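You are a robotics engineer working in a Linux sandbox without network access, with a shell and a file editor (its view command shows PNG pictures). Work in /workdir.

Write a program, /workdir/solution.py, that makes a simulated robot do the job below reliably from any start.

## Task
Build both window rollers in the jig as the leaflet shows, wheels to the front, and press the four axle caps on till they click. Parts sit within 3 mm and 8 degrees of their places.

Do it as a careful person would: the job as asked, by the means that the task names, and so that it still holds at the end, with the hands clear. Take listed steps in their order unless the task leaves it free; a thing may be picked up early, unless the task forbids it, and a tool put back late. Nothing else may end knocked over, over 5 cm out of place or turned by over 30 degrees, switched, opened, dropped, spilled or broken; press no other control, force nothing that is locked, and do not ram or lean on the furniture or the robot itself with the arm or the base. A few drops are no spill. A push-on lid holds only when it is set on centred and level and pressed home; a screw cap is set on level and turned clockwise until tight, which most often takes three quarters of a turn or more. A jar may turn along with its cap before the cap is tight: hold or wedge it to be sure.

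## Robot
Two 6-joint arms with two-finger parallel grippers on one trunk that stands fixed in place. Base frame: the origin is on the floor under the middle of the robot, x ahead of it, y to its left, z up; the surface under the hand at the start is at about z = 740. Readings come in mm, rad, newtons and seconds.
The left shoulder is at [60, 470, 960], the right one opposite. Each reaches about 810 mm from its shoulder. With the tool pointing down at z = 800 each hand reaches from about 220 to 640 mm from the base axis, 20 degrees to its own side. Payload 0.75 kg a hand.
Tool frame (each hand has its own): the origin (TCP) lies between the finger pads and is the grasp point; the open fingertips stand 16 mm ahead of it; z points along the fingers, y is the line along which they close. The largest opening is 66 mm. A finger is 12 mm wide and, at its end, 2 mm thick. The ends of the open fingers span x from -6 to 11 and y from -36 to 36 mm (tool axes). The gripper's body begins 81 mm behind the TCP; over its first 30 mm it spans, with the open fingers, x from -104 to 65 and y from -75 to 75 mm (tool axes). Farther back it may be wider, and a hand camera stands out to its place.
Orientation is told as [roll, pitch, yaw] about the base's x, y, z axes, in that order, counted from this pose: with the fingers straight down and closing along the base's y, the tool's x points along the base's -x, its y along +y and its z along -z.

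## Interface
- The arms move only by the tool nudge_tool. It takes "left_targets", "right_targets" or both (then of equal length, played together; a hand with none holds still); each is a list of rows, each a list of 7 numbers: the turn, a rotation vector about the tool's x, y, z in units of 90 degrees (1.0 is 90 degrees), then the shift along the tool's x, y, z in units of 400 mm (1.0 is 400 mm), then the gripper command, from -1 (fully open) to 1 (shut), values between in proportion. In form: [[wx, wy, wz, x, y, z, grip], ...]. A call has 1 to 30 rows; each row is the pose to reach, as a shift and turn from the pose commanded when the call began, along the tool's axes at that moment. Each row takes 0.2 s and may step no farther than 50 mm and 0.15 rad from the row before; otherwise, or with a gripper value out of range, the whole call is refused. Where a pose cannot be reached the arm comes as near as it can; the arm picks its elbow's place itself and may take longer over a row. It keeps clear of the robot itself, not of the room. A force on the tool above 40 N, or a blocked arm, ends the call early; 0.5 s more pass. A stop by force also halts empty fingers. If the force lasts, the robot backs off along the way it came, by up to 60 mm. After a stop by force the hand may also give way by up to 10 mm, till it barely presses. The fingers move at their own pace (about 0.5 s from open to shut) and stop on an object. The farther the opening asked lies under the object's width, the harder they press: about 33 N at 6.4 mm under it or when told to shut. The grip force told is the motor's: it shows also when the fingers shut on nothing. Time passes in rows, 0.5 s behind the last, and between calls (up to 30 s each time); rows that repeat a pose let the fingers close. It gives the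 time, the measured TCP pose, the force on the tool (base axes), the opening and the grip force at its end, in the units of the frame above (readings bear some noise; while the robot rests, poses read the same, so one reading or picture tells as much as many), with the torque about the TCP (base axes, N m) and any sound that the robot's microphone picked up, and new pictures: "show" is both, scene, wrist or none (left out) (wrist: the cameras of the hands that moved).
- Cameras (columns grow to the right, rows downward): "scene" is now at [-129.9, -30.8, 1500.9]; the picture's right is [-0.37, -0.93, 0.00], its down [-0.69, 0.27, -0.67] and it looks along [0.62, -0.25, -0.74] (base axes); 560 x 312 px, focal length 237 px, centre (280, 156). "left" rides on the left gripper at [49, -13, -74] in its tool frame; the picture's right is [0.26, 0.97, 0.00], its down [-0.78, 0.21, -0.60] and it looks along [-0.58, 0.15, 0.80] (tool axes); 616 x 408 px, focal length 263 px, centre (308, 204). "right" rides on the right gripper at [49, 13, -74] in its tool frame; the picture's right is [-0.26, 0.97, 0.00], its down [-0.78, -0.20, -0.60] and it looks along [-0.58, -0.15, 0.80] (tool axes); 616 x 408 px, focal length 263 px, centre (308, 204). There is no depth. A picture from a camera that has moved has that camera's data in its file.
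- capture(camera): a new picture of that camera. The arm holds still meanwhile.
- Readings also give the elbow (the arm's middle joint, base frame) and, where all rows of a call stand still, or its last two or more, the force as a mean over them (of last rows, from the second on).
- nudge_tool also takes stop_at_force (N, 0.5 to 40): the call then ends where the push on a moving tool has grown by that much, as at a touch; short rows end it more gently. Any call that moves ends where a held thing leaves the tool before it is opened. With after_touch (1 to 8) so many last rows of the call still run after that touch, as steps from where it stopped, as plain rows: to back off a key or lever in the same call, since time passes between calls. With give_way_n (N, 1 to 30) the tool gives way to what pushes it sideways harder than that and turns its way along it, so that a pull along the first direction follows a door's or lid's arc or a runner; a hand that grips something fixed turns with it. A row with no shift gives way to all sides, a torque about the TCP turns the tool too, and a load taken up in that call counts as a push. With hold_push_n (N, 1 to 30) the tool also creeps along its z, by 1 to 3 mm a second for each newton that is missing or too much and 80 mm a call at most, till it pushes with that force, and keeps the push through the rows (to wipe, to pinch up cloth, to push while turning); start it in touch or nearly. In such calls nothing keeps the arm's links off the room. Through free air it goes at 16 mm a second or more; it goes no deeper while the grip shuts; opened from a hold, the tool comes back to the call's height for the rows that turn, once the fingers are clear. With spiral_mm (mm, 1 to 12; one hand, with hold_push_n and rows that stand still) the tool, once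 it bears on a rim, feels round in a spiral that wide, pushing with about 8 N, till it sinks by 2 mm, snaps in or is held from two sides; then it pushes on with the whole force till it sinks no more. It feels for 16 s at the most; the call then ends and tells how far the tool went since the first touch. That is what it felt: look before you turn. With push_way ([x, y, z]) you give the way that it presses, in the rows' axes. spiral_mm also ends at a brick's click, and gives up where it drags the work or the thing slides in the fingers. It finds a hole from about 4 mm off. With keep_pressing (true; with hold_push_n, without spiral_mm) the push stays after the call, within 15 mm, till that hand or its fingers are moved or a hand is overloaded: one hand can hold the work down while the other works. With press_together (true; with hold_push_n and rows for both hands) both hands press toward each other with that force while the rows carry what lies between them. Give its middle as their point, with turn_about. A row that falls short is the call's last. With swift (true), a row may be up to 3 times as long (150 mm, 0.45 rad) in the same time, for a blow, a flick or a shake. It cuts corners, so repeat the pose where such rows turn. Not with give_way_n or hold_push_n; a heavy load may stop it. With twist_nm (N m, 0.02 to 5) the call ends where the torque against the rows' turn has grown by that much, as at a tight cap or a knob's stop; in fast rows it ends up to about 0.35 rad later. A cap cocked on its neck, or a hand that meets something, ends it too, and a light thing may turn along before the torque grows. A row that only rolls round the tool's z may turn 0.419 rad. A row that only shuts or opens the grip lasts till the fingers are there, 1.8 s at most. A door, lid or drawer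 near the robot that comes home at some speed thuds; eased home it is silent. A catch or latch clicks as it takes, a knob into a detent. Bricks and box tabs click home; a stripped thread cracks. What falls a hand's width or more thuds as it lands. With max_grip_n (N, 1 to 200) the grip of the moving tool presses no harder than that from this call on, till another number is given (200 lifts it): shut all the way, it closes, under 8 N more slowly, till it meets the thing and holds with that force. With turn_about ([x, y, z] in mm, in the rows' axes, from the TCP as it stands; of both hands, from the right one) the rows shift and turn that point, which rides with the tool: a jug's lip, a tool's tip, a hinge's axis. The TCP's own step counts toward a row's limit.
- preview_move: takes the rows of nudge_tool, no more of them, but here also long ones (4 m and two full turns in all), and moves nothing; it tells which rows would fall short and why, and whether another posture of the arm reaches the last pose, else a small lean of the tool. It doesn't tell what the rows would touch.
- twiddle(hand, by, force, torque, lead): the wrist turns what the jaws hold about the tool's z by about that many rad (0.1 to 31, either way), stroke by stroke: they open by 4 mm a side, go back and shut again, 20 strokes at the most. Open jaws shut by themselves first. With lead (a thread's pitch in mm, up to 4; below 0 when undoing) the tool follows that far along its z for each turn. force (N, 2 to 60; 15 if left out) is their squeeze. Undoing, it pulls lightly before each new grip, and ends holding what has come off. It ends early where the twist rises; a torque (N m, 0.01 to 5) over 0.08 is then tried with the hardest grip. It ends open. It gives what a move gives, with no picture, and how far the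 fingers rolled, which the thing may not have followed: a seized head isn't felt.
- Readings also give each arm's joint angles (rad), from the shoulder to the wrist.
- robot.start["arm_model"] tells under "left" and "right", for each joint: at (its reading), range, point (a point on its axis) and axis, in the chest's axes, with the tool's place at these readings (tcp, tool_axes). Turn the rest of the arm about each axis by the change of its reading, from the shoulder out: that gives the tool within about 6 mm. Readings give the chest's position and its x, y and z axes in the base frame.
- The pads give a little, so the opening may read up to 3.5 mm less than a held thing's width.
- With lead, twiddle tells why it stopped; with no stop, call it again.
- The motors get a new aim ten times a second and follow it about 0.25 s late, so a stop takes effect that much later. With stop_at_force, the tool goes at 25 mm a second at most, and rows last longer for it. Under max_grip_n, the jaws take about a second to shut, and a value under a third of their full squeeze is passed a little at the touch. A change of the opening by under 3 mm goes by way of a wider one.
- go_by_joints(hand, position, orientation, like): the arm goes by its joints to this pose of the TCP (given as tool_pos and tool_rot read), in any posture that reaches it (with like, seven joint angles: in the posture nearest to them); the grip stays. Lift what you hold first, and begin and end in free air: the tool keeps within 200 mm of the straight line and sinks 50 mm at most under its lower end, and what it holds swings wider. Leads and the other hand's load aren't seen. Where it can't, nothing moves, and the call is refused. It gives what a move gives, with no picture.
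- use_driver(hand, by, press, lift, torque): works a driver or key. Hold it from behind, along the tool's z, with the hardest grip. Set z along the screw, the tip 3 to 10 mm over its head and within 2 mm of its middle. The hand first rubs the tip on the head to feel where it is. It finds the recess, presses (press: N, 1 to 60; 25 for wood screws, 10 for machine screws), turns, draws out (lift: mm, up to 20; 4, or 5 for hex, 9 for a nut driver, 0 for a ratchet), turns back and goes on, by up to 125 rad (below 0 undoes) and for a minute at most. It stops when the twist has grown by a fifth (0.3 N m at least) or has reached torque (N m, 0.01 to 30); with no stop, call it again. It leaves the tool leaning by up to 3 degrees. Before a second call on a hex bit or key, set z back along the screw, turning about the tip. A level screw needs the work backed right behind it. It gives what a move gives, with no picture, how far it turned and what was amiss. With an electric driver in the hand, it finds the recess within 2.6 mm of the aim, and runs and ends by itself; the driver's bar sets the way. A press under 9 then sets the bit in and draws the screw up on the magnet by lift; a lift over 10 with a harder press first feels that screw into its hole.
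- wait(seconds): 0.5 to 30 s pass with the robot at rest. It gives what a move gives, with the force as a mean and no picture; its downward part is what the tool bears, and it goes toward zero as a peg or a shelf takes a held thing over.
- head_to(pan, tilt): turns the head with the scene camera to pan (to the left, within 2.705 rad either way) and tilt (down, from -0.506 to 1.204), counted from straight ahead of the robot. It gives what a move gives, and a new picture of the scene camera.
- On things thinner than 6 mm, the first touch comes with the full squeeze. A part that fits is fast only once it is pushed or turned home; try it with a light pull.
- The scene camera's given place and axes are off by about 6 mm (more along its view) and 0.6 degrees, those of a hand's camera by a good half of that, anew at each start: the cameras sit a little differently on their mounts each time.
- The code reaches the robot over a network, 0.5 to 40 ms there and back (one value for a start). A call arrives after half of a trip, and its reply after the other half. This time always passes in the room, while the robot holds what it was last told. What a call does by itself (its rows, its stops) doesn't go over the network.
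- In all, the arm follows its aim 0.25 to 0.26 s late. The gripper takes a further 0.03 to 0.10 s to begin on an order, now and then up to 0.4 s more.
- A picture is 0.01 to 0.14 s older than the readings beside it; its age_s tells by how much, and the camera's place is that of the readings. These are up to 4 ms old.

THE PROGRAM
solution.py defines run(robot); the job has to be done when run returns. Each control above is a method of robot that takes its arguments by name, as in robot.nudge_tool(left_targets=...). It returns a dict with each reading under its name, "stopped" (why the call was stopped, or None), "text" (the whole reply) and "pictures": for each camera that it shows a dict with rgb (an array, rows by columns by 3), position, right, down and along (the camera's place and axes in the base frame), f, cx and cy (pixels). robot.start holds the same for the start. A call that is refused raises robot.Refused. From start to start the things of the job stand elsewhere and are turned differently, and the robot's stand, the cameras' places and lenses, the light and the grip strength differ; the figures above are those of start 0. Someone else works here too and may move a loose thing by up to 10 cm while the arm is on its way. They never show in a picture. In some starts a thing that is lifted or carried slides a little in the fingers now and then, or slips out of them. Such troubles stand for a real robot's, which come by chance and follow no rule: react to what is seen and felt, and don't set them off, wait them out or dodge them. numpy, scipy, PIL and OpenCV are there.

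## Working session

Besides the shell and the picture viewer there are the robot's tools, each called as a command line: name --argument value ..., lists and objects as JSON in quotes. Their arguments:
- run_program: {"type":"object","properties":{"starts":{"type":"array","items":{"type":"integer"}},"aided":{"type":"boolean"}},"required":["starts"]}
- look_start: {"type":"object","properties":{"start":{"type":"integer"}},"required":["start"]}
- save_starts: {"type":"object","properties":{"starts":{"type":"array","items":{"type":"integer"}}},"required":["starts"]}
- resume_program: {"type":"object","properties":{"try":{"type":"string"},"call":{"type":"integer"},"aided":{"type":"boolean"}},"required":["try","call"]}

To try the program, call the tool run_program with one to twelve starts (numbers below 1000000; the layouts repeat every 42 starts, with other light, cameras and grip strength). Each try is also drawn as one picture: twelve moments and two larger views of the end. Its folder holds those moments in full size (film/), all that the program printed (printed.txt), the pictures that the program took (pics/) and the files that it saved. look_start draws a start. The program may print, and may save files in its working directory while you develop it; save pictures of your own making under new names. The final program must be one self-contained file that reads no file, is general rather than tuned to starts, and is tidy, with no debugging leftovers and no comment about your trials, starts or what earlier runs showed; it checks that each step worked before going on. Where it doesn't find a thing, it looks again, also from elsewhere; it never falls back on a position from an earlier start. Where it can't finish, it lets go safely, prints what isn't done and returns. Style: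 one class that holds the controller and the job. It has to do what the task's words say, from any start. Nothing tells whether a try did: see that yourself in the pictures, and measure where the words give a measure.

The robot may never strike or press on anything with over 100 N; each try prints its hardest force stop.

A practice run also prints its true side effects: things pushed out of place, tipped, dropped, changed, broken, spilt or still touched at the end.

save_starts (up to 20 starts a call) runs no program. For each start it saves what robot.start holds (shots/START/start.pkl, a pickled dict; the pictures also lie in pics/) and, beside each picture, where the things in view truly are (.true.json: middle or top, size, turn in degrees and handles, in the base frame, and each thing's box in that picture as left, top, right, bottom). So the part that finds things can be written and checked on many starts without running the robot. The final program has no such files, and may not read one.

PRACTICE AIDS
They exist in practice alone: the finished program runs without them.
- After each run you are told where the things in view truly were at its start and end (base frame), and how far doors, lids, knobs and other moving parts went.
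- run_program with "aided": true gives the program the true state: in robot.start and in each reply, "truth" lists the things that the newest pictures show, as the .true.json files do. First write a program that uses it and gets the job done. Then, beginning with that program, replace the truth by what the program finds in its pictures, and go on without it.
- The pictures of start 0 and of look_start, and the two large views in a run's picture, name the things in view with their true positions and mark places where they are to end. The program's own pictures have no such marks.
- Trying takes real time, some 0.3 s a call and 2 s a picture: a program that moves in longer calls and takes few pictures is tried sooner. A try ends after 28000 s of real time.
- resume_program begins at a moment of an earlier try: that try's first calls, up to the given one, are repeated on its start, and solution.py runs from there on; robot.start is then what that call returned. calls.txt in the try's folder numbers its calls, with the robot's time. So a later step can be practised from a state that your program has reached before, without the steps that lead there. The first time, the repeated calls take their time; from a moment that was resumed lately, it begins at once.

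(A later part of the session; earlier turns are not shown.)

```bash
        fit = best_way_round(view, part.kind, view.back @ part.pose, 1.0)
        seen = fit and part.score and any(thing is part for thing in self.things)
        if not seen or abs(yaw_of(np.linalg.inv(view.back @ part.pose) @ fit.pose)) > 1:
            self.lose(part, part.pose)
            self.discover(arm, view, [part.kind])
            raise RuntimeError('a %s is not where it was seen' % part.kind)

    def straddle(self, arm, goal, leeway):
        """Lowers the open fingers to a pose, within their own plane, and tells whether they have come near enough."""
        up = UP - goal[2, 1] * goal[:3, 1]
        over = {height: frame(goal[:3, :3], goal[:3, 3] + height * (up / up[2] - UP)) for height in (17, 11)}
        self.poise(arm, over[17], 17, level_at=0)
        self.sink(arm, over[11], 11, TIP)
        for height in (0.3, 0, 0):
            if self.sink(arm, goal, height, TIP, free=False) < 1.3:
                break
        axes = np.array([np.cross(goal[:3, 1], up), goal[:3, 1], up])
        return (np.abs(axes @ self.miss(arm, goal, -0.3, TIP)) < leeway * np.array([2.0, 2.5, 1.7])).all()

    def pick(self, plan):
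        arm, part, grip = plan.arm, plan.part, plan.grip
        arm.opening = WIDE
        self.fly(arm, self.posture(arm, raised(part.pose @ plan.take, CARRY)))
        self.confirm(arm, part)
        self.poise(arm, part.pose @ plan.take, 32)
        self.confirm(arm, part)
        self.set_opening(arm, grip.opening)
        for leeway in (1.0, 1.2, 1.6):
            goal = part.pose @ plan.take
            if self.straddle(arm, goal, leeway):
                break
            self.spread[arm.slot, arm.slot][SLACK, SLACK] += np.diag([2, 2, 2, 0, 0, 0])
            self.look(arm)
        else:
            raise RuntimeError('the fingers did not get down to the %s' % part.kind)
        width = self.set_opening(arm, 0)
        if not max(grip.width - 4.5, 0.4) < width < grip.width + 2:
            raise RuntimeError('the %s is not in the fingers' % part.kind)
        held = np.linalg.inv(self.tool(arm)) @ part.pose
        held[1, 3] -= carried(held @ plan.take, TIP)[1]  # The fingers centre it as they shut.
        self.believe(part, held, [0.8, 0.4, 0.6, 0.02, 0.03, 0.03], arm)
        arm.load, arm.load_width, arm.source = part, width, goal
        self.rise(arm, max(40, tip_height(goal) + 25))
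        self.look_holding(arm)

    def holds(self, arm):
        return self.grip_width(arm) > arm.load_width - min(4, arm.load_width / 2)

    def look_holding(self, arm):
        """Looks at the load and what lies under it; a load that has slid in the fingers is sought anew."""
        load = arm.load
        self.loosen(load, [0.3, 0.1, 0.3, 0.005, 0.01, 0.005])
        view = self.look(arm)
        if not self.holds(arm):
            raise RuntimeError('the %s slipped out' % load.kind)
        if not load.score:
            self.loosen(load, [2.5, 0.5, 2.5, 0.05, 0.15, 0.05])
            self.look(arm, view)
        if not load.score:
            raise RuntimeError('the %s cannot be seen in the fingers' % load.kind)

    # Putting it down.

    def goal_of(self, plan):
        """The tool's pose with its load at the target, as both are believed to be now."""
        target, held = seat_pose(plan.seat) if plan.seat else plan.goal, plan.part.pose
        return spun(target, plan.put @ held, plan.part.kind) @ np.linalg.inv(held)

    def lower(self, plan, height, free=False):
        """Takes the load to that height over its target, and tells at which height it has come to rest."""
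        return self.sink(plan.arm, self.goal_of(plan), height, plan.part.pose[:3, 3], 4, free)

    def align(self, plan, entry):
        """Brings the load to just over its entry, by sight."""
        arm, part = plan.arm, plan.part
        for _ in range(4):
            self.poise(arm, self.goal_of(plan), entry + 11, part.pose[:3, 3], entry)
            self.look_holding(arm)
            goal = raised(self.goal_of(plan), entry)
            gap = twist_between(self.tool(arm, np.r_[self.posture(arm, goal)[:3], self.joints(arm)[3:]]), goal)
            if np.linalg.norm(gap[3:]) < max(0.6 / part.shape.radius, 0.012):
                break
        self.lower(plan, entry + 6.5, free=True)
        self.look_holding(arm)
        self.lower(plan, entry + 2.5, free=True)

    def press(self, arm, point, clicks):
        """Presses straight down with a point of the tool, harder and harder, until there have been so many clicks."""
        q, rest = self.joints(arm), arm.aim
        give = -jacobian(arm.name, q + arm.error[JOINTS], carried(self.tool(arm), point))[2] / 1000 / STIFFNESS
        for force in (4, 7, 10, 13, 16, 20):
            if self.clicks < clicks:
                self.glide(arm, [rest + force * give], 6)
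        self.glide(arm, [0.65 * rest + 0.35 * arm.aim], 15)
        return self.clicks >= clicks

    def insert(self, plan):
        """Lowers the load from over its entry into its seat, and tells whether it got there."""
        facts, clicks, point = KINDS[plan.part.kind], self.clicks + 1, plan.part.pose[:3, 3]
        for target in (max(facts.entry - 5.5, facts.release - 1), facts.release - 1.5, facts.release - 1.5):
            height = self.lower(plan, target)
            aside = np.linalg.norm(self.miss(plan.arm, self.goal_of(plan), 0, point)[:2])
            if height > facts.entry - 0.6 or aside > 2.6:
                return False
            if plan.part.kind == 'cap':
                return self.press(plan.arm, point, clicks)
            if height + max(0, aside - 1.2) < facts.home:
                return True
        return False

    def release(self, plan):
        """Lets go and looks; fingers that reach in between the wheels and the wall open little, lest they wedge."""
        arm, part = plan.arm, plan.part
        fingers = apply(self.tool(arm), finger_points(plan.grip.width + 5))
        deep = plan.seat and part.kind == 'spacer' and clearance(self.reliefs().close, fingers) < 0.5
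        part.pose, part.seat, arm.load = self.tool(arm) @ part.pose, plan.seat, None
        if plan.seat:
            self.believe(part, seated_pose(part), [0.7, 0.7, 2.5, 0.04, 0.04, 0.02], on=plan.seat.on)
        else:
            self.believe(part, flat(*part.pose[:2, 3], TABLE, yaw_of(part.pose)), [1.5, 1.5, 0.1, 0.001, 0.001, 0.03])
        self.set_opening(arm, arm.load_width + 3.3 if deep else plan.grip.width + 5)
        self.rise(arm, CARRY)
        self.set_opening(arm, WIDE)
        return self.look(arm)

    def put_on_bench(self, plan):
        if clearance(self.reliefs().fair, apply(plan.goal, plan.part.shape.points)) < -2:
            raise RuntimeError('something lies where the %s was to be put down' % plan.part.kind)
        self.poise(plan.arm, self.goal_of(plan), 12, plan.part.pose[:3, 3], 0)
        self.lower(plan, 1)
        self.lower(plan, -2)
        self.release(plan)

    def put_in_seat(self, plan):
        for _ in range(4):
            self.align(plan, KINDS[plan.part.kind].entry)
            if self.insert(plan) and self.holds(plan.arm):
                self.check_seat(plan.arm, self.release(plan), plan.part)
                return
        raise RuntimeError('the %s does not go in' % plan.part.kind)

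    def place(self, plan):
        arm = plan.arm
        self.rise(arm, CARRY)
        self.fly(arm, self.posture(arm, raised(plan.put, min(CARRY, CARRY + 8 - tip_height(plan.put)))))
        self.look_holding(arm)
        if plan.seat:
            self.put_in_seat(plan)
        else:
            self.put_on_bench(plan)

    def sits(self, arm, view, part):
        """Whether a part shows in its seat, or a cap has clicked and stayed; if not, it is where it was last seen."""
        seen = part.pose
        self.believe(part, seated_pose(part), [0.5, 0.5, 0.3, 0.004, 0.004, 0.01], on=part.seat.on)
        if part.kind == 'cap':
            if self.clicks >= sum(thing.kind == 'cap' and not self.is_loose(thing) for thing in self.things):
                return True
        else:
            fit = self.sight(arm, view, part)
            if fit and fit.surprise < 4 and fit.score > max(0.38, part.score - 0.12):
                self.learn(fit)
                return True
        self.believe(part, seen, [2, 2, 3, 0.06, 0.06, 0.04], on=part.seat.on)
        return False

    def check_seat(self, arm, view, part):
        """Makes sure that a part sits, from elsewhere too if need be; one that does not is to be taken anew."""
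        for distance in (70, 110, None):
            if self.sits(arm, view, part):
                return
            other = distance and self.look_at(arm, seated_pose(part)[:3, 3], distance)
            view = self.look(arm, other) if other else view
        part.seat = None
        if not part.score:
            self.lose(part, part.pose)
        raise RuntimeError('the %s does not sit right' % part.kind)

    def has_landed(self, part, seat):
        """Whether a part that has fallen sits in this seat."""
        if is_near(part, seat):
            for arm, view in self.inspect(part.pose[:3, 3], 70):
                part.seat = seat
                if not self.sits(arm, view, part):
                    part.seat = None
        return part.seat is seat

    # The job.

    def free_hand(self, arm):
        """After a mishap: puts a load back where it was taken, and gets the hand up and open."""
        load, arm.load = arm.load, None
        if load:
            self.lose(load, self.tool(arm) @ load.pose)
            if self.set_opening(arm, 0) > 1.2:
                self.rise(arm, CARRY + 12)
                self.fly(arm, self.posture(arm, raised(arm.source, CARRY)))
                self.poise(arm, arm.source, 12, level_at=0)
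                self.sink(arm, arm.source, 0, TIP, 4, free=False)
                self.lose(load, arm.source)
        self.set_opening(arm, self.grip_width(arm) + 6)
        self.rise(arm, CARRY + 12)
        self.set_opening(arm, WIDE)
        self.sync(arm)

    def attempt(self, step, *arguments):
        """Takes a step with free hands, and tells whether it worked."""
        try:
            for arm in self.arms:
                if self.troubled and not arm.parked:
                    self.free_hand(arm)
            self.troubled = False
            step(*arguments)
        except (RuntimeError, ValueError, cv2.error) as mishap:
            print('That did not work:', mishap)
            self.troubled, self.mishaps = True, self.mishaps + 1
        return not self.troubled

    def insist(self, step, *arguments):
        """Attempts a step up to three times, and tells whether it worked."""
        return any(self.attempt(step, *arguments) for _ in range(3))

    def move_part(self, kind, seats):
        """Takes one part of a kind, a fallen one first, to one of these seats or to a better place for that."""
        self.search(kind)
        parts = [thing for thing in self.things if thing.kind == kind and self.is_loose(thing)]
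        if not parts:
            raise RuntimeError('no %s was found' % kind)
        parts = list(filter(is_fallen, parts))[:1] or parts
        if any(self.has_landed(parts[0], seat) for seat in seats):
            return
        plan = self.plan(kind, parts, seats)
        self.failed_grips.append(plan.grip)
        self.pick(plan)
        self.place(plan)
        self.failed_grips.pop()

    def fill(self, kind):
        """One step of the leaflet: a part of this kind goes to each of its seats. Tells how many stay empty."""
        facts, self.mishaps, self.failed_grips = KINDS[kind], 0, []
        seats = [SimpleNamespace(on=thing, pose=pose) for thing in self.things
                 if thing.kind == facts.on and not self.is_loose(thing) for pose in facts.seats]
        for _ in range(4 * len(seats) + 8):
            if seats and self.mishaps < 10:
                self.attempt(self.move_part, kind, seats)
            seats = [seat for seat in seats if not any(thing.seat is seat for thing in self.things)]
        return len(seats)

    def assemble(self):
        """Follows the leaflet as far as it can, and tells how far that is."""
        if not self.insist(self.survey):
            return 'Not done: the jig was not found, so nothing is built.'
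        for kind in KINDS:
            empty = self.fill(kind)
            if empty:
                return 'Not done: %d of the %ss, and all that comes after them in the leaflet.' % (empty, kind)
        return 'Both rollers are built.'

    def build(self):
        outcome = self.assemble()
        for arm in self.arms:
            self.insist(self.park, arm)
        print(outcome)


def run(robot):
    RollerBuilder(robot).build()
EOF
awk 'length>120{print FILENAME": "FNR": "length}' src/*.py
./build.sh final
(OMP_NUM_THREADS=1 OPENBLAS_NUM_THREADS=1 python3 dev/same.py 025_start338 025_start326 & OMP_NUM_THREADS=1 OPENBLAS_NUM_THREADS=1 python3 dev/same.py 025_start328 025_start336; wait) 2>&1 | grep -v "That did"
```

```text
1743 solution.py
Both rollers are built.
025_start328 SAME 578 578 worst 0.0e+00 123s
Both rollers are built.
025_start336 SAME 540 540 worst 0.0e+00 127s
Both rollers are built.
025_start338 SAME 750 750 worst 0.0e+00 204s
Both rollers are built.
025_start326 SAME 695 695 worst 0.0e+00 162s
```

```bash
cd /workdir && cp -r src tmp/src_026 && cp solution.py tmp/final_026.py && grep -n "open(\|pickle\|truth\|print(" solution.py
```

```text
1691:            print('That did not work:', mishap)
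1739:        print(outcome)
```

run_program --starts '[339,340,341,342,343,344,345,346,347,348,349,350]'

```text
start 339: the program ran to its end; ended at 860 s after 454 calls; force stops 0; side effects: none; picture: runs/026_start339/film.png
truly, at the start (base frame, mm): roller housing middle [543.0, 232.0, 753.0], turned -86.0 degrees; red spacer middle [328.0, 383.0, 745.0], turned -56.0 degrees; gold cover plate middle [538.0, -141.0, 749.0], turned 80.0 degrees; nylon wheel middle [376.0, 282.0, 745.0], turned 119.0 degrees; nylon wheel middle [340.0, 115.0, 745.0], turned 104.0 degrees; roller housing middle [436.0, 278.0, 753.0], turned -93.0 degrees; red spacer middle [311.0, 60.0, 745.0], turned 35.0 degrees; gold cover plate middle [469.0, -156.0, 749.0], turned -78.0 degrees; nylon wheel middle [398.0, 157.0, 745.0], turned 72.0 degrees; nylon wheel middle [312.0, 236.0, 745.0], turned 93.0 degrees; black axle cap middle [371.0, -124.0, 746.0], turned 99.0 degrees; black axle cap middle [287.0, -155.0, 746.0], turned 127.0 degrees; black axle cap middle [312.0, -84.0, 746.0], turned -80.0 degrees; black axle cap middle [370.0, -177.0, 746.0], turned 111.0 degrees; clear filter housing middle [440.0, 405.0, 802.0], turned 90.0 degrees; clear filter housing middle [388.0, 490.0, 802.0], turned 90.0 degrees
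truly, at the end (base frame, mm): roller housing middle [451.0, 45.0, 769.0], turned -90.0 degrees; gold cover plate middle [518.0, 45.0, 780.0], turned -90.0 degrees; nylon wheel middle [512.0, 14.0, 765.0], turned -34.0 degrees; nylon wheel middle [511.0, 76.0, 765.0], turned -32.0 degrees; roller housing middle [518.0, 45.0, 769.0], turned -90.0 degrees; gold cover plate middle [451.0, 46.0, 780.0], turned -90.0 degrees; nylon wheel middle [444.0, 14.0, 765.0], turned -94.0 degrees; nylon wheel middle [444.0, 77.0, 765.0], turned -57.0 degrees; black axle cap middle [511.0, 14.0, 780.0], turned 130.0 degrees; black axle cap middle [444.0, 76.0, 780.0], turned 81.0 degrees; black axle cap middle [511.0, 76.0, 780.0], turned -50.0 degrees; clear filter housing middle [388.0, 490.0, 802.0], turned 90.0 degrees; swan neck spout middle [300.0, 477.0, 810.0], turned -90.0 degrees; clear filter housing middle [440.0, 405.0, 802.0], turned 90.0 degrees; clear filter housing middle [515.0, 473.0, 802.0], turned 90.0 degrees; grey inlet elbow middle [313.0, 617.0, 755.0], turned -75.0 degrees
Both rollers are built.

start 340: the program ran to its end; ended at 1063 s after 530 calls; force stops 0; side effects: none; picture: runs/026_start340/film.png
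truly, at the start (base frame, mm): roller housing middle [632.0, 228.0, 753.0], turned 112.0 degrees; red spacer middle [286.0, -69.0, 745.0], turned -103.0 degrees; gold cover plate middle [370.0, -67.0, 749.0], turned 75.0 degrees; nylon wheel middle [413.0, 190.0, 745.0], turned 88.0 degrees; nylon wheel middle [358.0, 44.0, 745.0], turned 69.0 degrees; roller housing middle [471.0, 97.0, 753.0], turned 2.0 degrees; red spacer middle [311.0, -118.0, 745.0], turned 7.0 degrees; gold cover plate middle [462.0, -253.0, 749.0], turned 93.0 degrees; nylon wheel middle [358.0, 179.0, 745.0], turned 68.0 degrees; nylon wheel middle [304.0, 64.0, 745.0], turned 100.0 degrees; black axle cap middle [372.0, -183.0, 746.0], turned 81.0 degrees; black axle cap middle [306.0, -191.0, 746.0], turned 117.0 degrees; black axle cap middle [332.0, -289.0, 746.0], turned 38.0 degrees; clear filter housing middle [440.0, 304.0, 802.0], turned 90.0 degrees; clear filter housing middle [388.0, 389.0, 802.0], turned 90.0 degrees; swan neck spout middle [300.0, 377.0, 810.0], turned -90.0 degrees
truly, at the end (base frame, mm): roller housing middle [519.0, -55.0, 769.0], turned -90.0 degrees; red spacer middle [447.0, -55.0, 765.0], turned -89.0 degrees; gold cover plate middle [451.0, -55.0, 780.0], turned -90.0 degrees; nylon wheel middle [443.0, -86.0, 765.0], turned -57.0 degrees; nylon wheel middle [443.0, -24.0, 765.0], turned 55.0 degrees; roller housing middle [451.0, -55.0, 769.0], turned -90.0 degrees; red spacer middle [516.0, -55.0, 765.0], turned 88.0 degrees; gold cover plate middle [519.0, -55.0, 780.0], turned -90.0 degrees; nylon wheel middle [512.0, -24.0, 765.0], turned -81.0 degrees; nylon wheel middle [512.0, -86.0, 765.0], turned 85.0 degrees; black axle cap middle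 [444.0, -24.0, 780.0], turned -154.0 degrees; black axle cap middle [444.0, -86.0, 780.0], turned -107.0 degrees; clear filter housing middle [388.0, 389.0, 802.0], turned 90.0 degrees; swan neck spout middle [300.0, 377.0, 810.0], turned -90.0 degrees; grey inlet elbow middle [313.0, 517.0, 755.0], turned -75.0 degrees; red flow knob middle [386.0, 499.0, 750.0], turned -90.0 degrees
That did not work: a housing is not where it was seen
That did not work: the left arm was stopped: stopped in row 1 (left hand): the held thing left the tool; the commanded pose is now the measured one
Both rollers are built.

start 341: the program ran to its end; ended at 984 s after 380 calls; force stops 0; side effects: none; picture: runs/026_start341/film.png
truly, at the start (base frame, mm): roller housing middle [561.0, 222.0, 753.0], turned -94.0 degrees; red spacer middle [444.0, 181.0, 745.0], turned 63.0 degrees; gold cover plate middle [575.0, -192.0, 749.0], turned -70.0 degrees; nylon wheel middle [426.0, 276.0, 745.0], turned 60.0 degrees; nylon wheel middle [386.0, 52.0, 745.0], turned -14.0 degrees; roller housing middle [506.0, 181.0, 753.0], turned -92.0 degrees; red spacer middle [493.0, -131.0, 745.0], turned -33.0 degrees; gold cover plate middle [393.0, -51.0, 749.0], turned 137.0 degrees; nylon wheel middle [353.0, 234.0, 745.0], turned -57.0 degrees; nylon wheel middle [341.0, 172.0, 745.0], turned 60.0 degrees; black axle cap middle [421.0, -150.0, 746.0], turned 96.0 degrees; black axle cap middle [397.0, -259.0, 746.0], turned 118.0 degrees; black axle cap middle [342.0, -133.0, 746.0], turned 176.0 degrees; black axle cap middle [425.0, -196.0, 746.0], turned 102.0 degrees; clear filter housing middle [490.0, 354.0, 802.0], turned 90.0 degrees; clear filter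 housing middle [438.0, 439.0, 802.0], turned 90.0 degrees
truly, at the end (base frame, mm): roller housing middle [600.0, 233.0, 755.0], turned -70.0 degrees; red spacer middle [444.0, 181.0, 745.0], turned 63.0 degrees; gold cover plate middle [575.0, -192.0, 749.0], turned -70.0 degrees; nylon wheel middle [426.0, 276.0, 745.0], turned 60.0 degrees; nylon wheel middle [386.0, 52.0, 745.0], turned -14.0 degrees; roller housing middle [502.0, -4.0, 769.0], turned -90.0 degrees; gold cover plate middle [393.0, -51.0, 749.0], turned 137.0 degrees; nylon wheel middle [353.0, 234.0, 745.0], turned -57.0 degrees; nylon wheel middle [341.0, 172.0, 745.0], turned 60.0 degrees; swan neck spout middle [350.0, 427.0, 810.0], turned -90.0 degrees; clear filter housing middle [438.0, 439.0, 802.0], turned 90.0 degrees; grey inlet elbow middle [363.0, 567.0, 755.0], turned -75.0 degrees; clear filter housing middle [490.0, 354.0, 802.0], turned 90.0 degrees; red flow knob middle [436.0, 549.0, 750.0], turned -90.0 degrees; clear filter housing middle [565.0, 422.0, 802.0], turned 90.0 degrees; orange sealing ring middle [361.0, 680.0, 743.0], turned 90.0 degrees
That did not work: a housing is not where it was seen
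That did not work: the left arm was stopped: stopped in row 7 (left hand): the held thing left the tool; the commanded pose is now the measured one
That did not work: no way to take a housing
That did not work: no way to take a housing
That did not work: no way to take a housing
That did not work: no way to take a housing
That did not work: no way to take a housing
That did not work: no way to take a housing
That did not work: a housing is not where it was seen
That did not work: no way to take a housing
Not done: 1 of the housings, and all that comes after them in the leaflet.

start 342: the program ran to its end; ended at 967 s after 505 calls; force stops 0; side effects: none; picture: runs/026_start342/film.png
truly, at the start (base frame, mm): roller housing middle [572.0, 232.0, 753.0], turned 76.0 degrees; red spacer middle [368.0, -44.0, 745.0], turned -103.0 degrees; gold cover plate middle [527.0, -267.0, 749.0], turned -77.0 degrees; nylon wheel middle [426.0, 128.0, 745.0], turned 124.0 degrees; nylon wheel middle [309.0, -6.0, 745.0], turned 65.0 degrees; roller housing middle [501.0, 162.0, 753.0], turned 90.0 degrees; red spacer middle [273.0, -312.0, 745.0], turned -133.0 degrees; gold cover plate middle [422.0, -266.0, 749.0], turned -89.0 degrees; nylon wheel middle [336.0, 189.0, 745.0], turned 95.0 degrees; nylon wheel middle [344.0, 105.0, 745.0], turned 101.0 degrees; black axle cap middle [463.0, -236.0, 746.0], turned 97.0 degrees; black axle cap middle [448.0, -177.0, 746.0], turned -153.0 degrees; black axle cap middle [361.0, -143.0, 746.0], turned 97.0 degrees; black axle cap middle [363.0, -221.0, 746.0], turned 103.0 degrees; clear filter housing middle [440.0, 305.0, 802.0], turned 90.0 degrees; clear filter housing middle [388.0, 390.0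, 802.0], turned 90.0 degrees
truly, at the end (base frame, mm): roller housing middle [519.0, -54.0, 769.0], turned -90.0 degrees; red spacer middle [447.0, -55.0, 765.0], turned -89.0 degrees; gold cover plate middle [519.0, -54.0, 780.0], turned -89.0 degrees; nylon wheel middle [512.0, -23.0, 765.0], turned -160.0 degrees; nylon wheel middle [512.0, -85.0, 765.0], turned 154.0 degrees; roller housing middle [451.0, -55.0, 769.0], turned -90.0 degrees; gold cover plate middle [451.0, -55.0, 780.0], turned -90.0 degrees; nylon wheel middle [444.0, -86.0, 765.0], turned -130.0 degrees; nylon wheel middle [444.0, -24.0, 765.0], turned 98.0 degrees; black axle cap middle [444.0, -24.0, 780.0], turned -115.0 degrees; clear filter housing middle [388.0, 390.0, 802.0], turned 90.0 degrees; swan neck spout middle [300.0, 377.0, 810.0], turned -90.0 degrees; grey inlet elbow middle [313.0, 517.0, 755.0], turned -75.0 degrees; red flow knob middle [386.0, 500.0, 750.0], turned -90.0 degrees; clear filter housing middle [440.0, 305.0, 802.0], turned 90.0 degrees; clear filter housing middle [515.0, 373.0, 802.0], turned 90.0 degrees
That did not work: the right arm was stopped: stopped in row 8 (right hand): the held thing left the tool; the commanded pose is now the measured one
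Both rollers are built.

start 343: the program ran to its end; ended at 951 s after 488 calls; force stops 0; side effects: none; picture: runs/026_start343/film.png
truly, at the start (base frame, mm): roller housing middle [530.0, 146.0, 753.0], turned 48.0 degrees; red spacer middle [521.0, -292.0, 745.0], turned 14.0 degrees; gold cover plate middle [394.0, -141.0, 749.0], turned 174.0 degrees; nylon wheel middle [419.0, 203.0, 745.0], turned 112.0 degrees; nylon wheel middle [414.0, 146.0, 745.0], turned 80.0 degrees; roller housing middle [385.0, 42.0, 753.0], turned -2.0 degrees; red spacer middle [511.0, -180.0, 745.0], turned 88.0 degrees; gold cover plate middle [376.0, -54.0, 749.0], turned 4.0 degrees; nylon wheel middle [351.0, 201.0, 745.0], turned 174.0 degrees; nylon wheel middle [354.0, 150.0, 745.0], turned 117.0 degrees; black axle cap middle [435.0, -197.0, 746.0], turned 102.0 degrees; black axle cap middle [472.0, -249.0, 746.0], turned 128.0 degrees; black axle cap middle [438.0, -311.0, 746.0], turned -109.0 degrees; black axle cap middle [325.0, -286.0, 746.0], turned 86.0 degrees; clear filter housing middle [490.0, 304.0, 802.0], turned 90.0 degrees; swan neck spout middle [350.0, 377.0, 810.0], turned -90.0 degrees
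truly, at the end (base frame, mm): roller housing middle [569.0, -55.0, 769.0], turned -90.0 degrees; red spacer middle [566.0, -55.0, 765.0], turned 90.0 degrees; gold cover plate middle [569.0, -55.0, 780.0], turned -90.0 degrees; nylon wheel middle [494.0, -23.0, 765.0], turned -37.0 degrees; nylon wheel middle [561.0, -86.0, 765.0], turned 95.0 degrees; roller housing middle [501.0, -54.0, 769.0], turned -90.0 degrees; red spacer middle [498.0, -54.0, 765.0], turned 90.0 degrees; gold cover plate middle [501.0, -54.0, 780.0], turned -90.0 degrees; nylon wheel middle [561.0, -24.0, 765.0], turned -35.0 degrees; nylon wheel middle [494.0, -85.0, 765.0], turned -3.0 degrees; black axle cap middle [494.0, -85.0, 780.0], turned -107.0 degrees; black axle cap middle [494.0, -23.0, 780.0], turned -67.0 degrees; black axle cap middle [562.0, -86.0, 780.0], turned 56.0 degrees; swan neck spout middle [350.0, 377.0, 810.0], turned -90.0 degrees; clear filter housing middle [438.0, 389.0, 802.0], turned 90.0 degrees; grey inlet elbow middle [363.0, 517.0, 755.0], turned -75.0 degrees
That did not work: the plate is not in the fingers
That did not work: a plate is not where it was seen
Both rollers are built.

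start 344: the program ran to its end; ended at 1177 s after 611 calls; force stops 0; side effects: none; picture: runs/026_start344/film.png
truly, at the start (base frame, mm): roller housing middle [536.0, 256.0, 753.0], turned 61.0 degrees; red spacer middle [328.0, 39.0, 745.0], turned -111.0 degrees; gold cover plate middle [495.0, -251.0, 749.0], turned 175.0 degrees; nylon wheel middle [491.0, 131.0, 745.0], turned 125.0 degrees; nylon wheel middle [360.0, 126.0, 745.0], turned 80.0 degrees; roller housing middle [425.0, 126.0, 753.0], turned 87.0 degrees; red spacer middle [297.0, 194.0, 745.0], turned 40.0 degrees; gold cover plate middle [338.0, -62.0, 749.0], turned 151.0 degrees; nylon wheel middle [386.0, 237.0, 745.0], turned -68.0 degrees; nylon wheel middle [295.0, 119.0, 745.0], turned 108.0 degrees; black axle cap middle [412.0, -200.0, 746.0], turned 67.0 degrees; black axle cap middle [451.0, -183.0, 746.0], turned -159.0 degrees; black axle cap middle [379.0, -281.0, 746.0], turned 99.0 degrees; black axle cap middle [324.0, -291.0, 746.0], turned -82.0 degrees; clear filter housing middle [440.0, 304.0, 802.0], turned 90.0 degrees; clear filter housing middle [388.0, 389.0, 802.0], turned 90.0 degrees
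truly, at the end (base frame, mm): roller housing middle [519.0, -55.0, 769.0], turned -90.0 degrees; red spacer middle [447.0, -55.0, 765.0], turned -90.0 degrees; gold cover plate middle [451.0, -54.0, 780.0], turned -90.0 degrees; nylon wheel middle [512.0, -86.0, 765.0], turned -174.0 degrees; nylon wheel middle [443.0, -24.0, 765.0], turned -129.0 degrees; roller housing middle [451.0, -55.0, 769.0], turned -90.0 degrees; red spacer middle [515.0, -55.0, 765.0], turned -90.0 degrees; gold cover plate middle [519.0, -54.0, 780.0], turned -90.0 degrees; nylon wheel middle [512.0, -24.0, 765.0], turned -169.0 degrees; nylon wheel middle [444.0, -86.0, 765.0], turned -101.0 degrees; black axle cap middle [444.0, -24.0, 780.0], turned -130.0 degrees; black axle cap middle [444.0, -86.0, 780.0], turned -11.0 degrees; clear filter housing middle [388.0, 389.0, 802.0], turned 90.0 degrees; swan neck spout middle [300.0, 377.0, 810.0], turned -90.0 degrees; grey inlet elbow middle [313.0, 517.0, 755.0], turned -75.0 degrees; red flow knob middle [386.0, 499.0, 750.0], turned -90.0 degrees
truly, parts that move: light switch rocker turns from -7 (shut) to 7 (open) degrees: 7 at the start, 7 to 7 on the way, 7 at the end
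That did not work: the housing does not go in
That did not work: the left arm cannot reach
That did not work: the left arm cannot reach
That did not work: the left arm cannot reach
That did not work: the wheel is not in the fingers
That did not work: a wheel is not where it was seen
Both rollers are built.

start 345: the program ran to its end; ended at 1027 s after 536 calls; force stops 0; side effects: none; picture: runs/026_start345/film.png
truly, at the start (base frame, mm): roller housing middle [527.0, 135.0, 753.0], turned 28.0 degrees; red spacer middle [461.0, -203.0, 745.0], turned 75.0 degrees; gold cover plate middle [525.0, -353.0, 749.0], turned -168.0 degrees; nylon wheel middle [439.0, 152.0, 745.0], turned 89.0 degrees; nylon wheel middle [427.0, 98.0, 745.0], turned 85.0 degrees; roller housing middle [386.0, 9.0, 753.0], turned 176.0 degrees; red spacer middle [325.0, -317.0, 745.0], turned -111.0 degrees; gold cover plate middle [365.0, -166.0, 749.0], turned 109.0 degrees; nylon wheel middle [424.0, 204.0, 745.0], turned -110.0 degrees; nylon wheel middle [504.0, 23.0, 745.0], turned 74.0 degrees; black axle cap middle [442.0, -263.0, 746.0], turned 118.0 degrees; black axle cap middle [544.0, -278.0, 746.0], turned -161.0 degrees; black axle cap middle [486.0, -252.0, 746.0], turned 72.0 degrees; black axle cap middle [346.0, -373.0, 746.0], turned 77.0 degrees; roller leaflet middle [698.0, -107.0, 883.0], turned -87.0 degrees; clear filter housing middle [490.0, 254.0, 802.0], turned 90.0 degrees
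truly, at the end (base frame, mm): roller housing middle [569.0, -105.0, 769.0], turned -90.0 degrees; gold cover plate middle [568.0, -105.0, 780.0], turned -90.0 degrees; nylon wheel middle [494.0, -136.0, 765.0], turned 56.0 degrees; roller housing middle [501.0, -105.0, 769.0], turned -90.0 degrees; gold cover plate middle [501.0, -104.0, 780.0], turned -90.0 degrees; nylon wheel middle [494.0, -74.0, 765.0], turned 127.0 degrees; black axle cap middle [562.0, -74.0, 780.0], turned -58.0 degrees; swan neck spout middle [350.0, 327.0, 810.0], turned -90.0 degrees; grey inlet elbow middle [363.0, 467.0, 755.0], turned -75.0 degrees; clear filter housing middle [438.0, 339.0, 802.0], turned 90.0 degrees; red flow knob middle [436.0, 449.0, 750.0], turned -90.0 degrees; orange sealing ring middle [361.0, 580.0, 743.0], turned 90.0 degrees; clear filter housing middle [490.0, 254.0, 802.0], turned 90.0 degrees; water filter base middle [545.0, 510.0, 767.0], turned -90.0 degrees; clear filter housing middle [565.0, 322.0, 802.0], turned 90.0 degrees; orange sealing ring middle [361.0, 672.0, 743.0], turned 90.0 degrees
Both rollers are built.

start 346: the program ran to its end; ended at 912 s after 483 calls; force stops 0; side effects: none; picture: runs/026_start346/film.png
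truly, at the start (base frame, mm): roller housing middle [572.0, 319.0, 753.0], turned -1.0 degrees; red spacer middle [299.0, -62.0, 745.0], turned -112.0 degrees; gold cover plate middle [496.0, -164.0, 749.0], turned -87.0 degrees; nylon wheel middle [356.0, 323.0, 745.0], turned 99.0 degrees; nylon wheel middle [362.0, 202.0, 745.0], turned 79.0 degrees; roller housing middle [465.0, 221.0, 753.0], turned -115.0 degrees; red spacer middle [333.0, 142.0, 745.0], turned 177.0 degrees; gold cover plate middle [327.0, 43.0, 749.0], turned -126.0 degrees; nylon wheel middle [283.0, 268.0, 745.0], turned 115.0 degrees; nylon wheel middle [275.0, 191.0, 745.0], turned 89.0 degrees; black axle cap middle [345.0, -199.0, 746.0], turned -9.0 degrees; black axle cap middle [413.0, -85.0, 746.0], turned -48.0 degrees; black axle cap middle [269.0, -183.0, 746.0], turned 73.0 degrees; clear filter housing middle [440.0, 404.0, 802.0], turned 90.0 degrees; clear filter housing middle [388.0, 489.0, 802.0], turned 90.0 degrees; swan neck spout middle [300.0, 477.0, 810.0], turned -90.0 degrees
truly, at the end (base frame, mm): roller housing middle [519.0, 45.0, 769.0], turned -90.0 degrees; gold cover plate middle [519.0, 46.0, 780.0], turned -90.0 degrees; nylon wheel middle [512.0, 76.0, 765.0], turned -8.0 degrees; nylon wheel middle [444.0, 15.0, 765.0], turned -6.0 degrees; roller housing middle [451.0, 46.0, 769.0], turned -90.0 degrees; gold cover plate middle [452.0, 45.0, 780.0], turned -90.0 degrees; nylon wheel middle [444.0, 77.0, 765.0], turned 22.0 degrees; nylon wheel middle [512.0, 14.0, 765.0], turned -108.0 degrees; black axle cap middle [444.0, 77.0, 780.0], turned -117.0 degrees; black axle cap middle [444.0, 15.0, 780.0], turned -144.0 degrees; black axle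 cap middle [512.0, 76.0, 780.0], turned 12.0 degrees; black axle cap middle [512.0, 14.0, 780.0], turned -77.0 degrees; clear filter housing middle [388.0, 489.0, 802.0], turned 90.0 degrees; swan neck spout middle [300.0, 477.0, 810.0], turned -90.0 degrees; clear filter housing middle [440.0, 404.0, 802.0], turned 90.0 degrees; clear filter housing middle [515.0, 472.0, 802.0], turned 90.0 degrees
That did not work: the wheel is not in the fingers
Both rollers are built.

start 347: the program ran to its end; ended at 830 s after 435 calls; force stops 0; side effects: none; picture: runs/026_start347/film.png
truly, at the start (base frame, mm): roller housing middle [426.0, 167.0, 753.0], turned -88.0 degrees; red spacer middle [342.0, -118.0, 745.0], turned 134.0 degrees; gold cover plate middle [513.0, -198.0, 749.0], turned -91.0 degrees; nylon wheel middle [480.0, 222.0, 745.0], turned 66.0 degrees; nylon wheel middle [366.0, 185.0, 745.0], turned 90.0 degrees; roller housing middle [360.0, 72.0, 753.0], turned 102.0 degrees; red spacer middle [300.0, -254.0, 745.0], turned -125.0 degrees; gold cover plate middle [436.0, -205.0, 749.0], turned 95.0 degrees; nylon wheel middle [377.0, 304.0, 745.0], turned 109.0 degrees; nylon wheel middle [286.0, 64.0, 745.0], turned 97.0 degrees; black axle cap middle [347.0, -191.0, 746.0], turned 91.0 degrees; clear filter housing middle [440.0, 354.0, 802.0], turned 90.0 degrees; clear filter housing middle [388.0, 439.0, 802.0], turned 90.0 degrees; clear filter housing middle [515.0, 422.0, 802.0], turned 90.0 degrees; swan neck spout middle [300.0, 427.0, 810.0], turned -90.0 degrees; roller leaflet middle [646.0, 17.0, 883.0], turned -88.0 degrees
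truly, at the end (base frame, mm): roller housing middle [451.0, -5.0, 769.0], turned -90.0 degrees; gold cover plate middle [451.0, -5.0, 780.0], turned -90.0 degrees; nylon wheel middle [512.0, 26.0, 765.0], turned -95.0 degrees; nylon wheel middle [444.0, -36.0, 765.0], turned -139.0 degrees; roller housing middle [519.0, -5.0, 769.0], turned -90.0 degrees; gold cover plate middle [518.0, -5.0, 780.0], turned -90.0 degrees; nylon wheel middle [512.0, -36.0, 765.0], turned -26.0 degrees; nylon wheel middle [444.0, 26.0, 765.0], turned -130.0 degrees; black axle cap middle [444.0, 26.0, 780.0], turned -39.0 degrees; black axle cap middle [444.0, -36.0, 780.0], turned -44.0 degrees; clear filter housing middle [388.0, 439.0, 802.0], turned 90.0 degrees; swan neck spout middle [300.0, 427.0, 810.0], turned -90.0 degrees; clear filter housing middle [440.0, 354.0, 802.0], turned 90.0 degrees; grey inlet elbow middle [313.0, 567.0, 755.0], turned -75.0 degrees; clear filter housing middle [515.0, 422.0, 802.0], turned 90.0 degrees; red flow knob middle [386.0, 549.0, 750.0], turned -90.0 degrees
truly, parts that move: light switch rocker turns from -7 (shut) to 7 (open) degrees: 7 at the start, 7 to 7 on the way, 7 at the end
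Both rollers are built.

start 348: the program ran to its end; ended at 1055 s after 544 calls; force stops 0; side effects: none; picture: runs/026_start348/film.png
truly, at the start (base frame, mm): roller housing middle [640.0, 311.0, 753.0], turned 16.0 degrees; red spacer middle [543.0, -192.0, 745.0], turned 51.0 degrees; gold cover plate middle [605.0, -152.0, 749.0], turned 77.0 degrees; nylon wheel middle [504.0, 281.0, 745.0], turned 96.0 degrees; nylon wheel middle [428.0, 105.0, 745.0], turned -136.0 degrees; roller housing middle [426.0, 366.0, 753.0], turned 51.0 degrees; red spacer middle [555.0, 171.0, 745.0], turned -90.0 degrees; gold cover plate middle [431.0, -16.0, 749.0], turned 86.0 degrees; nylon wheel middle [491.0, 189.0, 745.0], turned 52.0 degrees; nylon wheel middle [405.0, 205.0, 745.0], turned 111.0 degrees; black axle cap middle [485.0, -133.0, 746.0], turned 66.0 degrees; black axle cap middle [474.0, -84.0, 746.0], turned 118.0 degrees; black axle cap middle [398.0, -163.0, 746.0], turned 65.0 degrees; clear filter housing middle [540.0, 404.0, 802.0], turned 90.0 degrees; swan neck spout middle [400.0, 477.0, 810.0], turned -90.0 degrees; clear filter housing middle [488.0, 489.0, 802.0], turned 90.0 degrees
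truly, at the end (base frame, mm): gold cover plate middle [618.0, 45.0, 780.0], turned -90.0 degrees; nylon wheel middle [612.0, 76.0, 765.0], turned -24.0 degrees; nylon wheel middle [612.0, 14.0, 765.0], turned 150.0 degrees; roller housing middle [551.0, 46.0, 769.0], turned -90.0 degrees; gold cover plate middle [551.0, 45.0, 780.0], turned -90.0 degrees; nylon wheel middle [544.0, 77.0, 765.0], turned -172.0 degrees; nylon wheel middle [544.0, 15.0, 765.0], turned -39.0 degrees; black axle cap middle [612.0, 14.0, 780.0], turned -7.0 degrees; black axle cap middle [612.0, 76.0, 780.0], turned 132.0 degrees; black axle cap middle [544.0, 77.0, 780.0], turned -15.0 degrees; black axle cap middle [544.0, 15.0, 780.0], turned -41.0 degrees; swan neck spout middle [400.0, 477.0, 810.0], turned -90.0 degrees; clear filter housing middle [488.0, 489.0, 802.0], turned 90.0 degrees; clear filter housing middle [540.0, 404.0, 802.0], turned 90.0 degrees; grey inlet elbow middle [413.0, 617.0, 755.0], turned -75.0 degrees; red flow knob middle [486.0, 599.0, 750.0], turned -90.0 degrees
Both rollers are built.

start 349: the program ran to its end; ended at 1393 s after 713 calls; force stops 0; side effects: none; picture: runs/026_start349/film.png
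truly, at the start (base frame, mm): roller housing middle [433.0, -79.0, 753.0], turned 40.0 degrees; red spacer middle [443.0, -191.0, 745.0], turned -97.0 degrees; gold cover plate middle [610.0, -326.0, 749.0], turned 87.0 degrees; nylon wheel middle [502.0, 192.0, 745.0], turned 104.0 degrees; nylon wheel middle [451.0, 22.0, 745.0], turned 77.0 degrees; roller housing middle [579.0, 93.0, 753.0], turned 146.0 degrees; red spacer middle [475.0, 123.0, 745.0], turned 23.0 degrees; gold cover plate middle [515.0, -259.0, 749.0], turned 91.0 degrees; nylon wheel middle [413.0, 150.0, 745.0], turned 78.0 degrees; nylon wheel middle [377.0, 40.0, 745.0], turned 168.0 degrees; black axle cap middle [371.0, -178.0, 746.0], turned 64.0 degrees; black axle cap middle [447.0, -247.0, 746.0], turned 100.0 degrees; black axle cap middle [463.0, -285.0, 746.0], turned 113.0 degrees; black axle cap middle [465.0, -320.0, 746.0], turned -170.0 degrees; clear filter housing middle [540.0, 254.0, 802.0], turned 90.0 degrees; swan neck spout middle [400.0, 327.0, 810.0], turned -90.0 degrees
truly, at the end (base frame, mm): gold cover plate middle [618.0, -105.0, 780.0], turned -90.0 degrees; nylon wheel middle [544.0, -74.0, 765.0], turned 73.0 degrees; roller housing middle [619.0, -105.0, 769.0], turned -90.0 degrees; red spacer middle [616.0, -105.0, 765.0], turned -90.0 degrees; gold cover plate middle [550.0, -105.0, 780.0], turned -90.0 degrees; black axle cap middle [544.0, -74.0, 780.0], turned -162.0 degrees; swan neck spout middle [400.0, 327.0, 810.0], turned -90.0 degrees; grey inlet elbow middle [413.0, 467.0, 755.0], turned -75.0 degrees; clear filter housing middle [488.0, 339.0, 802.0], turned 90.0 degrees; orange sealing ring middle [411.0, 580.0, 743.0], turned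 90.0 degrees; red flow knob middle [486.0, 449.0, 750.0], turned -90.0 degrees; orange sealing ring middle [411.0, 672.0, 743.0], turned 90.0 degrees; clear filter housing middle [540.0, 254.0, 802.0], turned 90.0 degrees; water filter base middle [595.0, 510.0, 767.0], turned -90.0 degrees; clear filter housing middle [615.0, 322.0, 802.0], turned 90.0 degrees; white cartridge middle [590.0, 695.0, 790.0], turned 90.0 degrees
That did not work: the housing does not go in
That did not work: the left arm was stopped: stopped in row 9 (left hand): the held thing left the tool; the commanded pose is now the measured one
That did not work: the housing does not go in
Both rollers are built.

start 350: the program ran to its end; ended at 785 s after 422 calls; force stops 0; side effects: none; picture: runs/026_start350/film.png
truly, at the start (base frame, mm): roller housing middle [501.0, 88.0, 753.0], turned -100.0 degrees; red spacer middle [296.0, -222.0, 745.0], turned -80.0 degrees; gold cover plate middle [373.0, -161.0, 749.0], turned 83.0 degrees; nylon wheel middle [391.0, 154.0, 745.0], turned 86.0 degrees; nylon wheel middle [362.0, 90.0, 745.0], turned 115.0 degrees; roller housing middle [434.0, 54.0, 753.0], turned 80.0 degrees; red spacer middle [289.0, -154.0, 745.0], turned -10.0 degrees; gold cover plate middle [303.0, -34.0, 749.0], turned 24.0 degrees; nylon wheel middle [307.0, 116.0, 745.0], turned 115.0 degrees; nylon wheel middle [300.0, 54.0, 745.0], turned 88.0 degrees; black axle cap middle [496.0, -306.0, 746.0], turned 116.0 degrees; black axle cap middle [431.0, -258.0, 746.0], turned 80.0 degrees; black axle cap middle [394.0, -281.0, 746.0], turned 75.0 degrees; black axle cap middle [362.0, -362.0, 746.0], turned 178.0 degrees; clear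 filter housing middle [440.0, 254.0, 802.0], turned 90.0 degrees; clear filter housing middle [388.0, 339.0, 802.0], turned 90.0 degrees
truly, at the end (base frame, mm): roller housing middle [519.0, -105.0, 769.0], turned -90.0 degrees; gold cover plate middle [451.0, -104.0, 780.0], turned -90.0 degrees; nylon wheel middle [511.0, -136.0, 765.0], turned 97.0 degrees; nylon wheel middle [444.0, -73.0, 765.0], turned 173.0 degrees; roller housing middle [451.0, -104.0, 769.0], turned -90.0 degrees; gold cover plate middle [518.0, -106.0, 780.0], turned -91.0 degrees; nylon wheel middle [512.0, -74.0, 765.0], turned 87.0 degrees; nylon wheel middle [443.0, -135.0, 765.0], turned -151.0 degrees; black axle cap middle [444.0, -73.0, 780.0], turned 160.0 degrees; black axle cap middle [444.0, -135.0, 780.0], turned 96.0 degrees; black axle cap middle [512.0, -74.0, 780.0], turned -120.0 degrees; black axle cap middle [512.0, -136.0, 780.0], turned 43.0 degrees; clear filter housing middle [388.0, 339.0, 802.0], turned 90.0 degrees; grey inlet elbow middle [313.0, 467.0, 755.0], turned -75.0 degrees; swan neck spout middle [300.0, 327.0, 810.0], turned -90.0 degrees; red flow knob middle [386.0, 449.0, 750.0], turned -90.0 degrees
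Both rollers are built.
```

View /workdir/runs/026_start341/film.png

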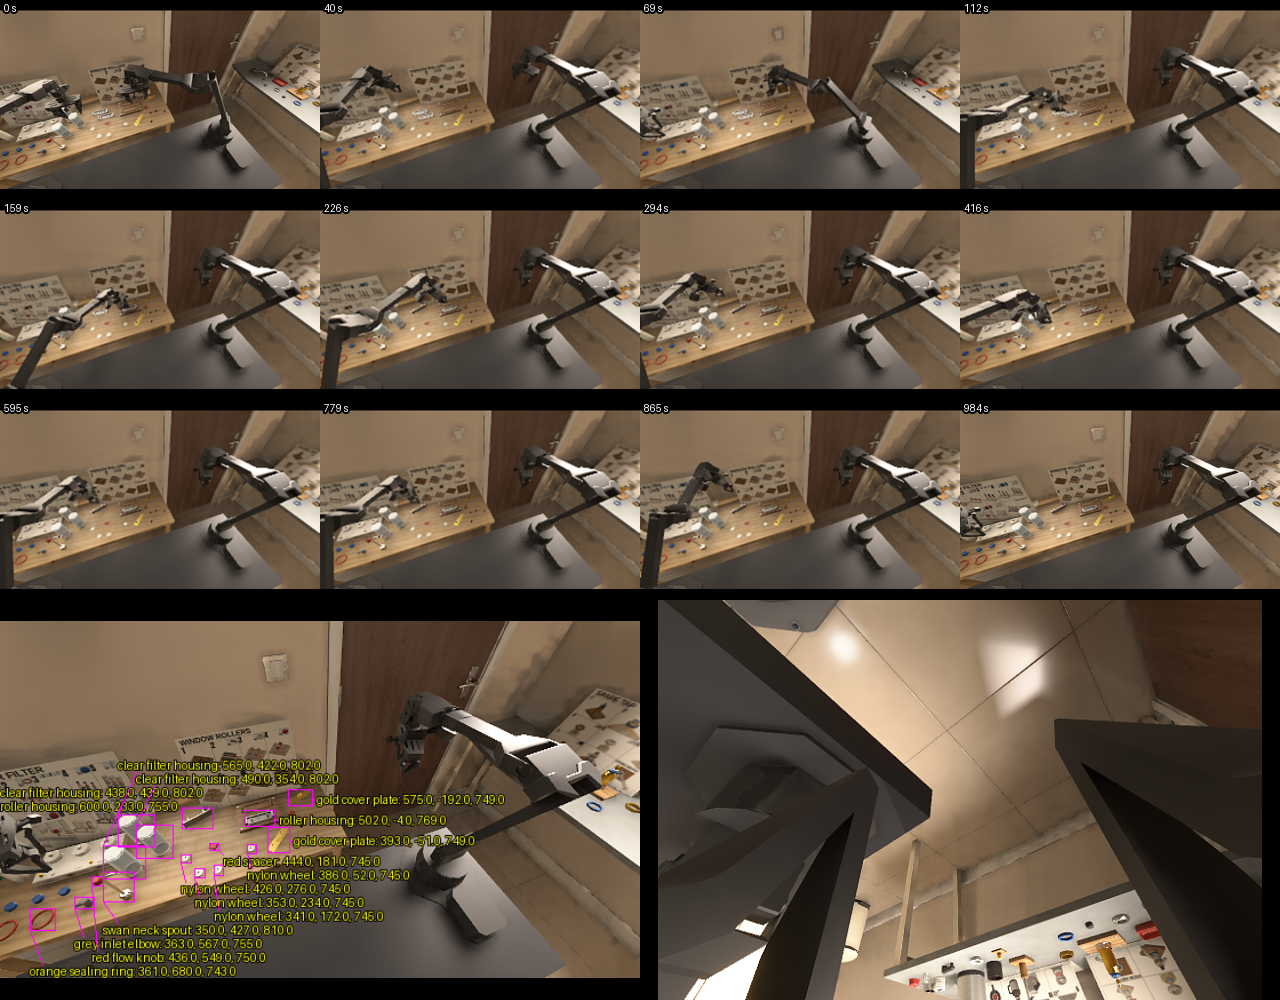

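```bash
cd /workdir && ls runs/026_start341/pics | tail -30 | tr '\n' ' '; ls runs/026_start341/film; sed -n 1,400p runs/026_start341/calls.txt | cut -c1-140 | sed -n 50,75p
```

```text
396_left.json 396_left.png 398_left.json 398_left.png 400_left.json 400_left.png 402_left.json 402_left.png 404_left.json 404_left.png 406_left.json 406_left.png 408_left.json 408_left.png 412_right.json 412_right.png 414_right.json 414_right.png 417_left.json 417_left.png 419_left.json 419_left.png 421_left.json 421_left.png 423_left.json 423_left.png 425_left.json 425_left.png 427_left.json 427_left.png 00_0s.png
01_40s.png
02_69s.png
03_112s.png
04_159s.png
05_226s.png
06_294s.png
07_416s.png
08_595s.png
09_779s.png
10_865s.png
11_984s.png
50 127.5 s nudge_tool
51 129.8 s nudge_tool
52 132.3 s nudge_tool
53 133.0 s nudge_tool
54 135.6 s nudge_tool
55 136.4 s nudge_tool
56 140.5 s nudge_tool
57 141.3 s nudge_tool
58 145.2 s nudge_tool
59 147.3 s nudge_tool
60 149.2 s nudge_tool
61 150.0 s nudge_tool
62 152.1 s nudge_tool
63 152.8 s nudge_tool
64 155.6 s nudge_tool
65 156.3 s nudge_tool
66 159.0 s nudge_tool
67 160.9 s nudge_tool
68 162.8 s nudge_tool
69 164.2 s nudge_tool
70 166.5 s nudge_tool
71 168.2 s nudge_tool
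72 169.0 s nudge_tool
73 172.9 s nudge_tool
74 173.6 s nudge_tool
75 176.0 s nudge_tool
```

```bash
cd /workdir && ls runs/026_start341/pics/*.png | xargs -n1 basename | sed -n 18,50p | tr '\n' ' '; python3 - <<'EOF'
import cv2,glob,numpy as np
fs=sorted(glob.glob('runs/026_start341/pics/*.png'))[24:36]
ims=[cv2.putText(cv2.resize(cv2.imread(f),(462,306)),f.split('/')[-1],(5,20),0,0.6,(0,255,255),2) for f in fs]
cv2.imwrite('view/v.png',np.vstack([np.hstack(ims[i:i+3]) for i in range(0,12,3)]))
EOF
```

```text
059_left.png 068_left.png 072_left.png 074_left.png 077_left.png 082_left.png 084_left.png 086_left.png 095_left.png 097_left.png 099_left.png 107_left.png 116_left.png 119_left.png 121_left.png 124_left.png 126_left.png 128_left.png 131_left.png 133_left.png 135_left.png 139_right.png 141_right.png 145_left.png 147_left.png 149_left.png 152_left.png 154_left.png 156_left.png 159_left.png 161_left.png 163_left.png 169_left.png 
```

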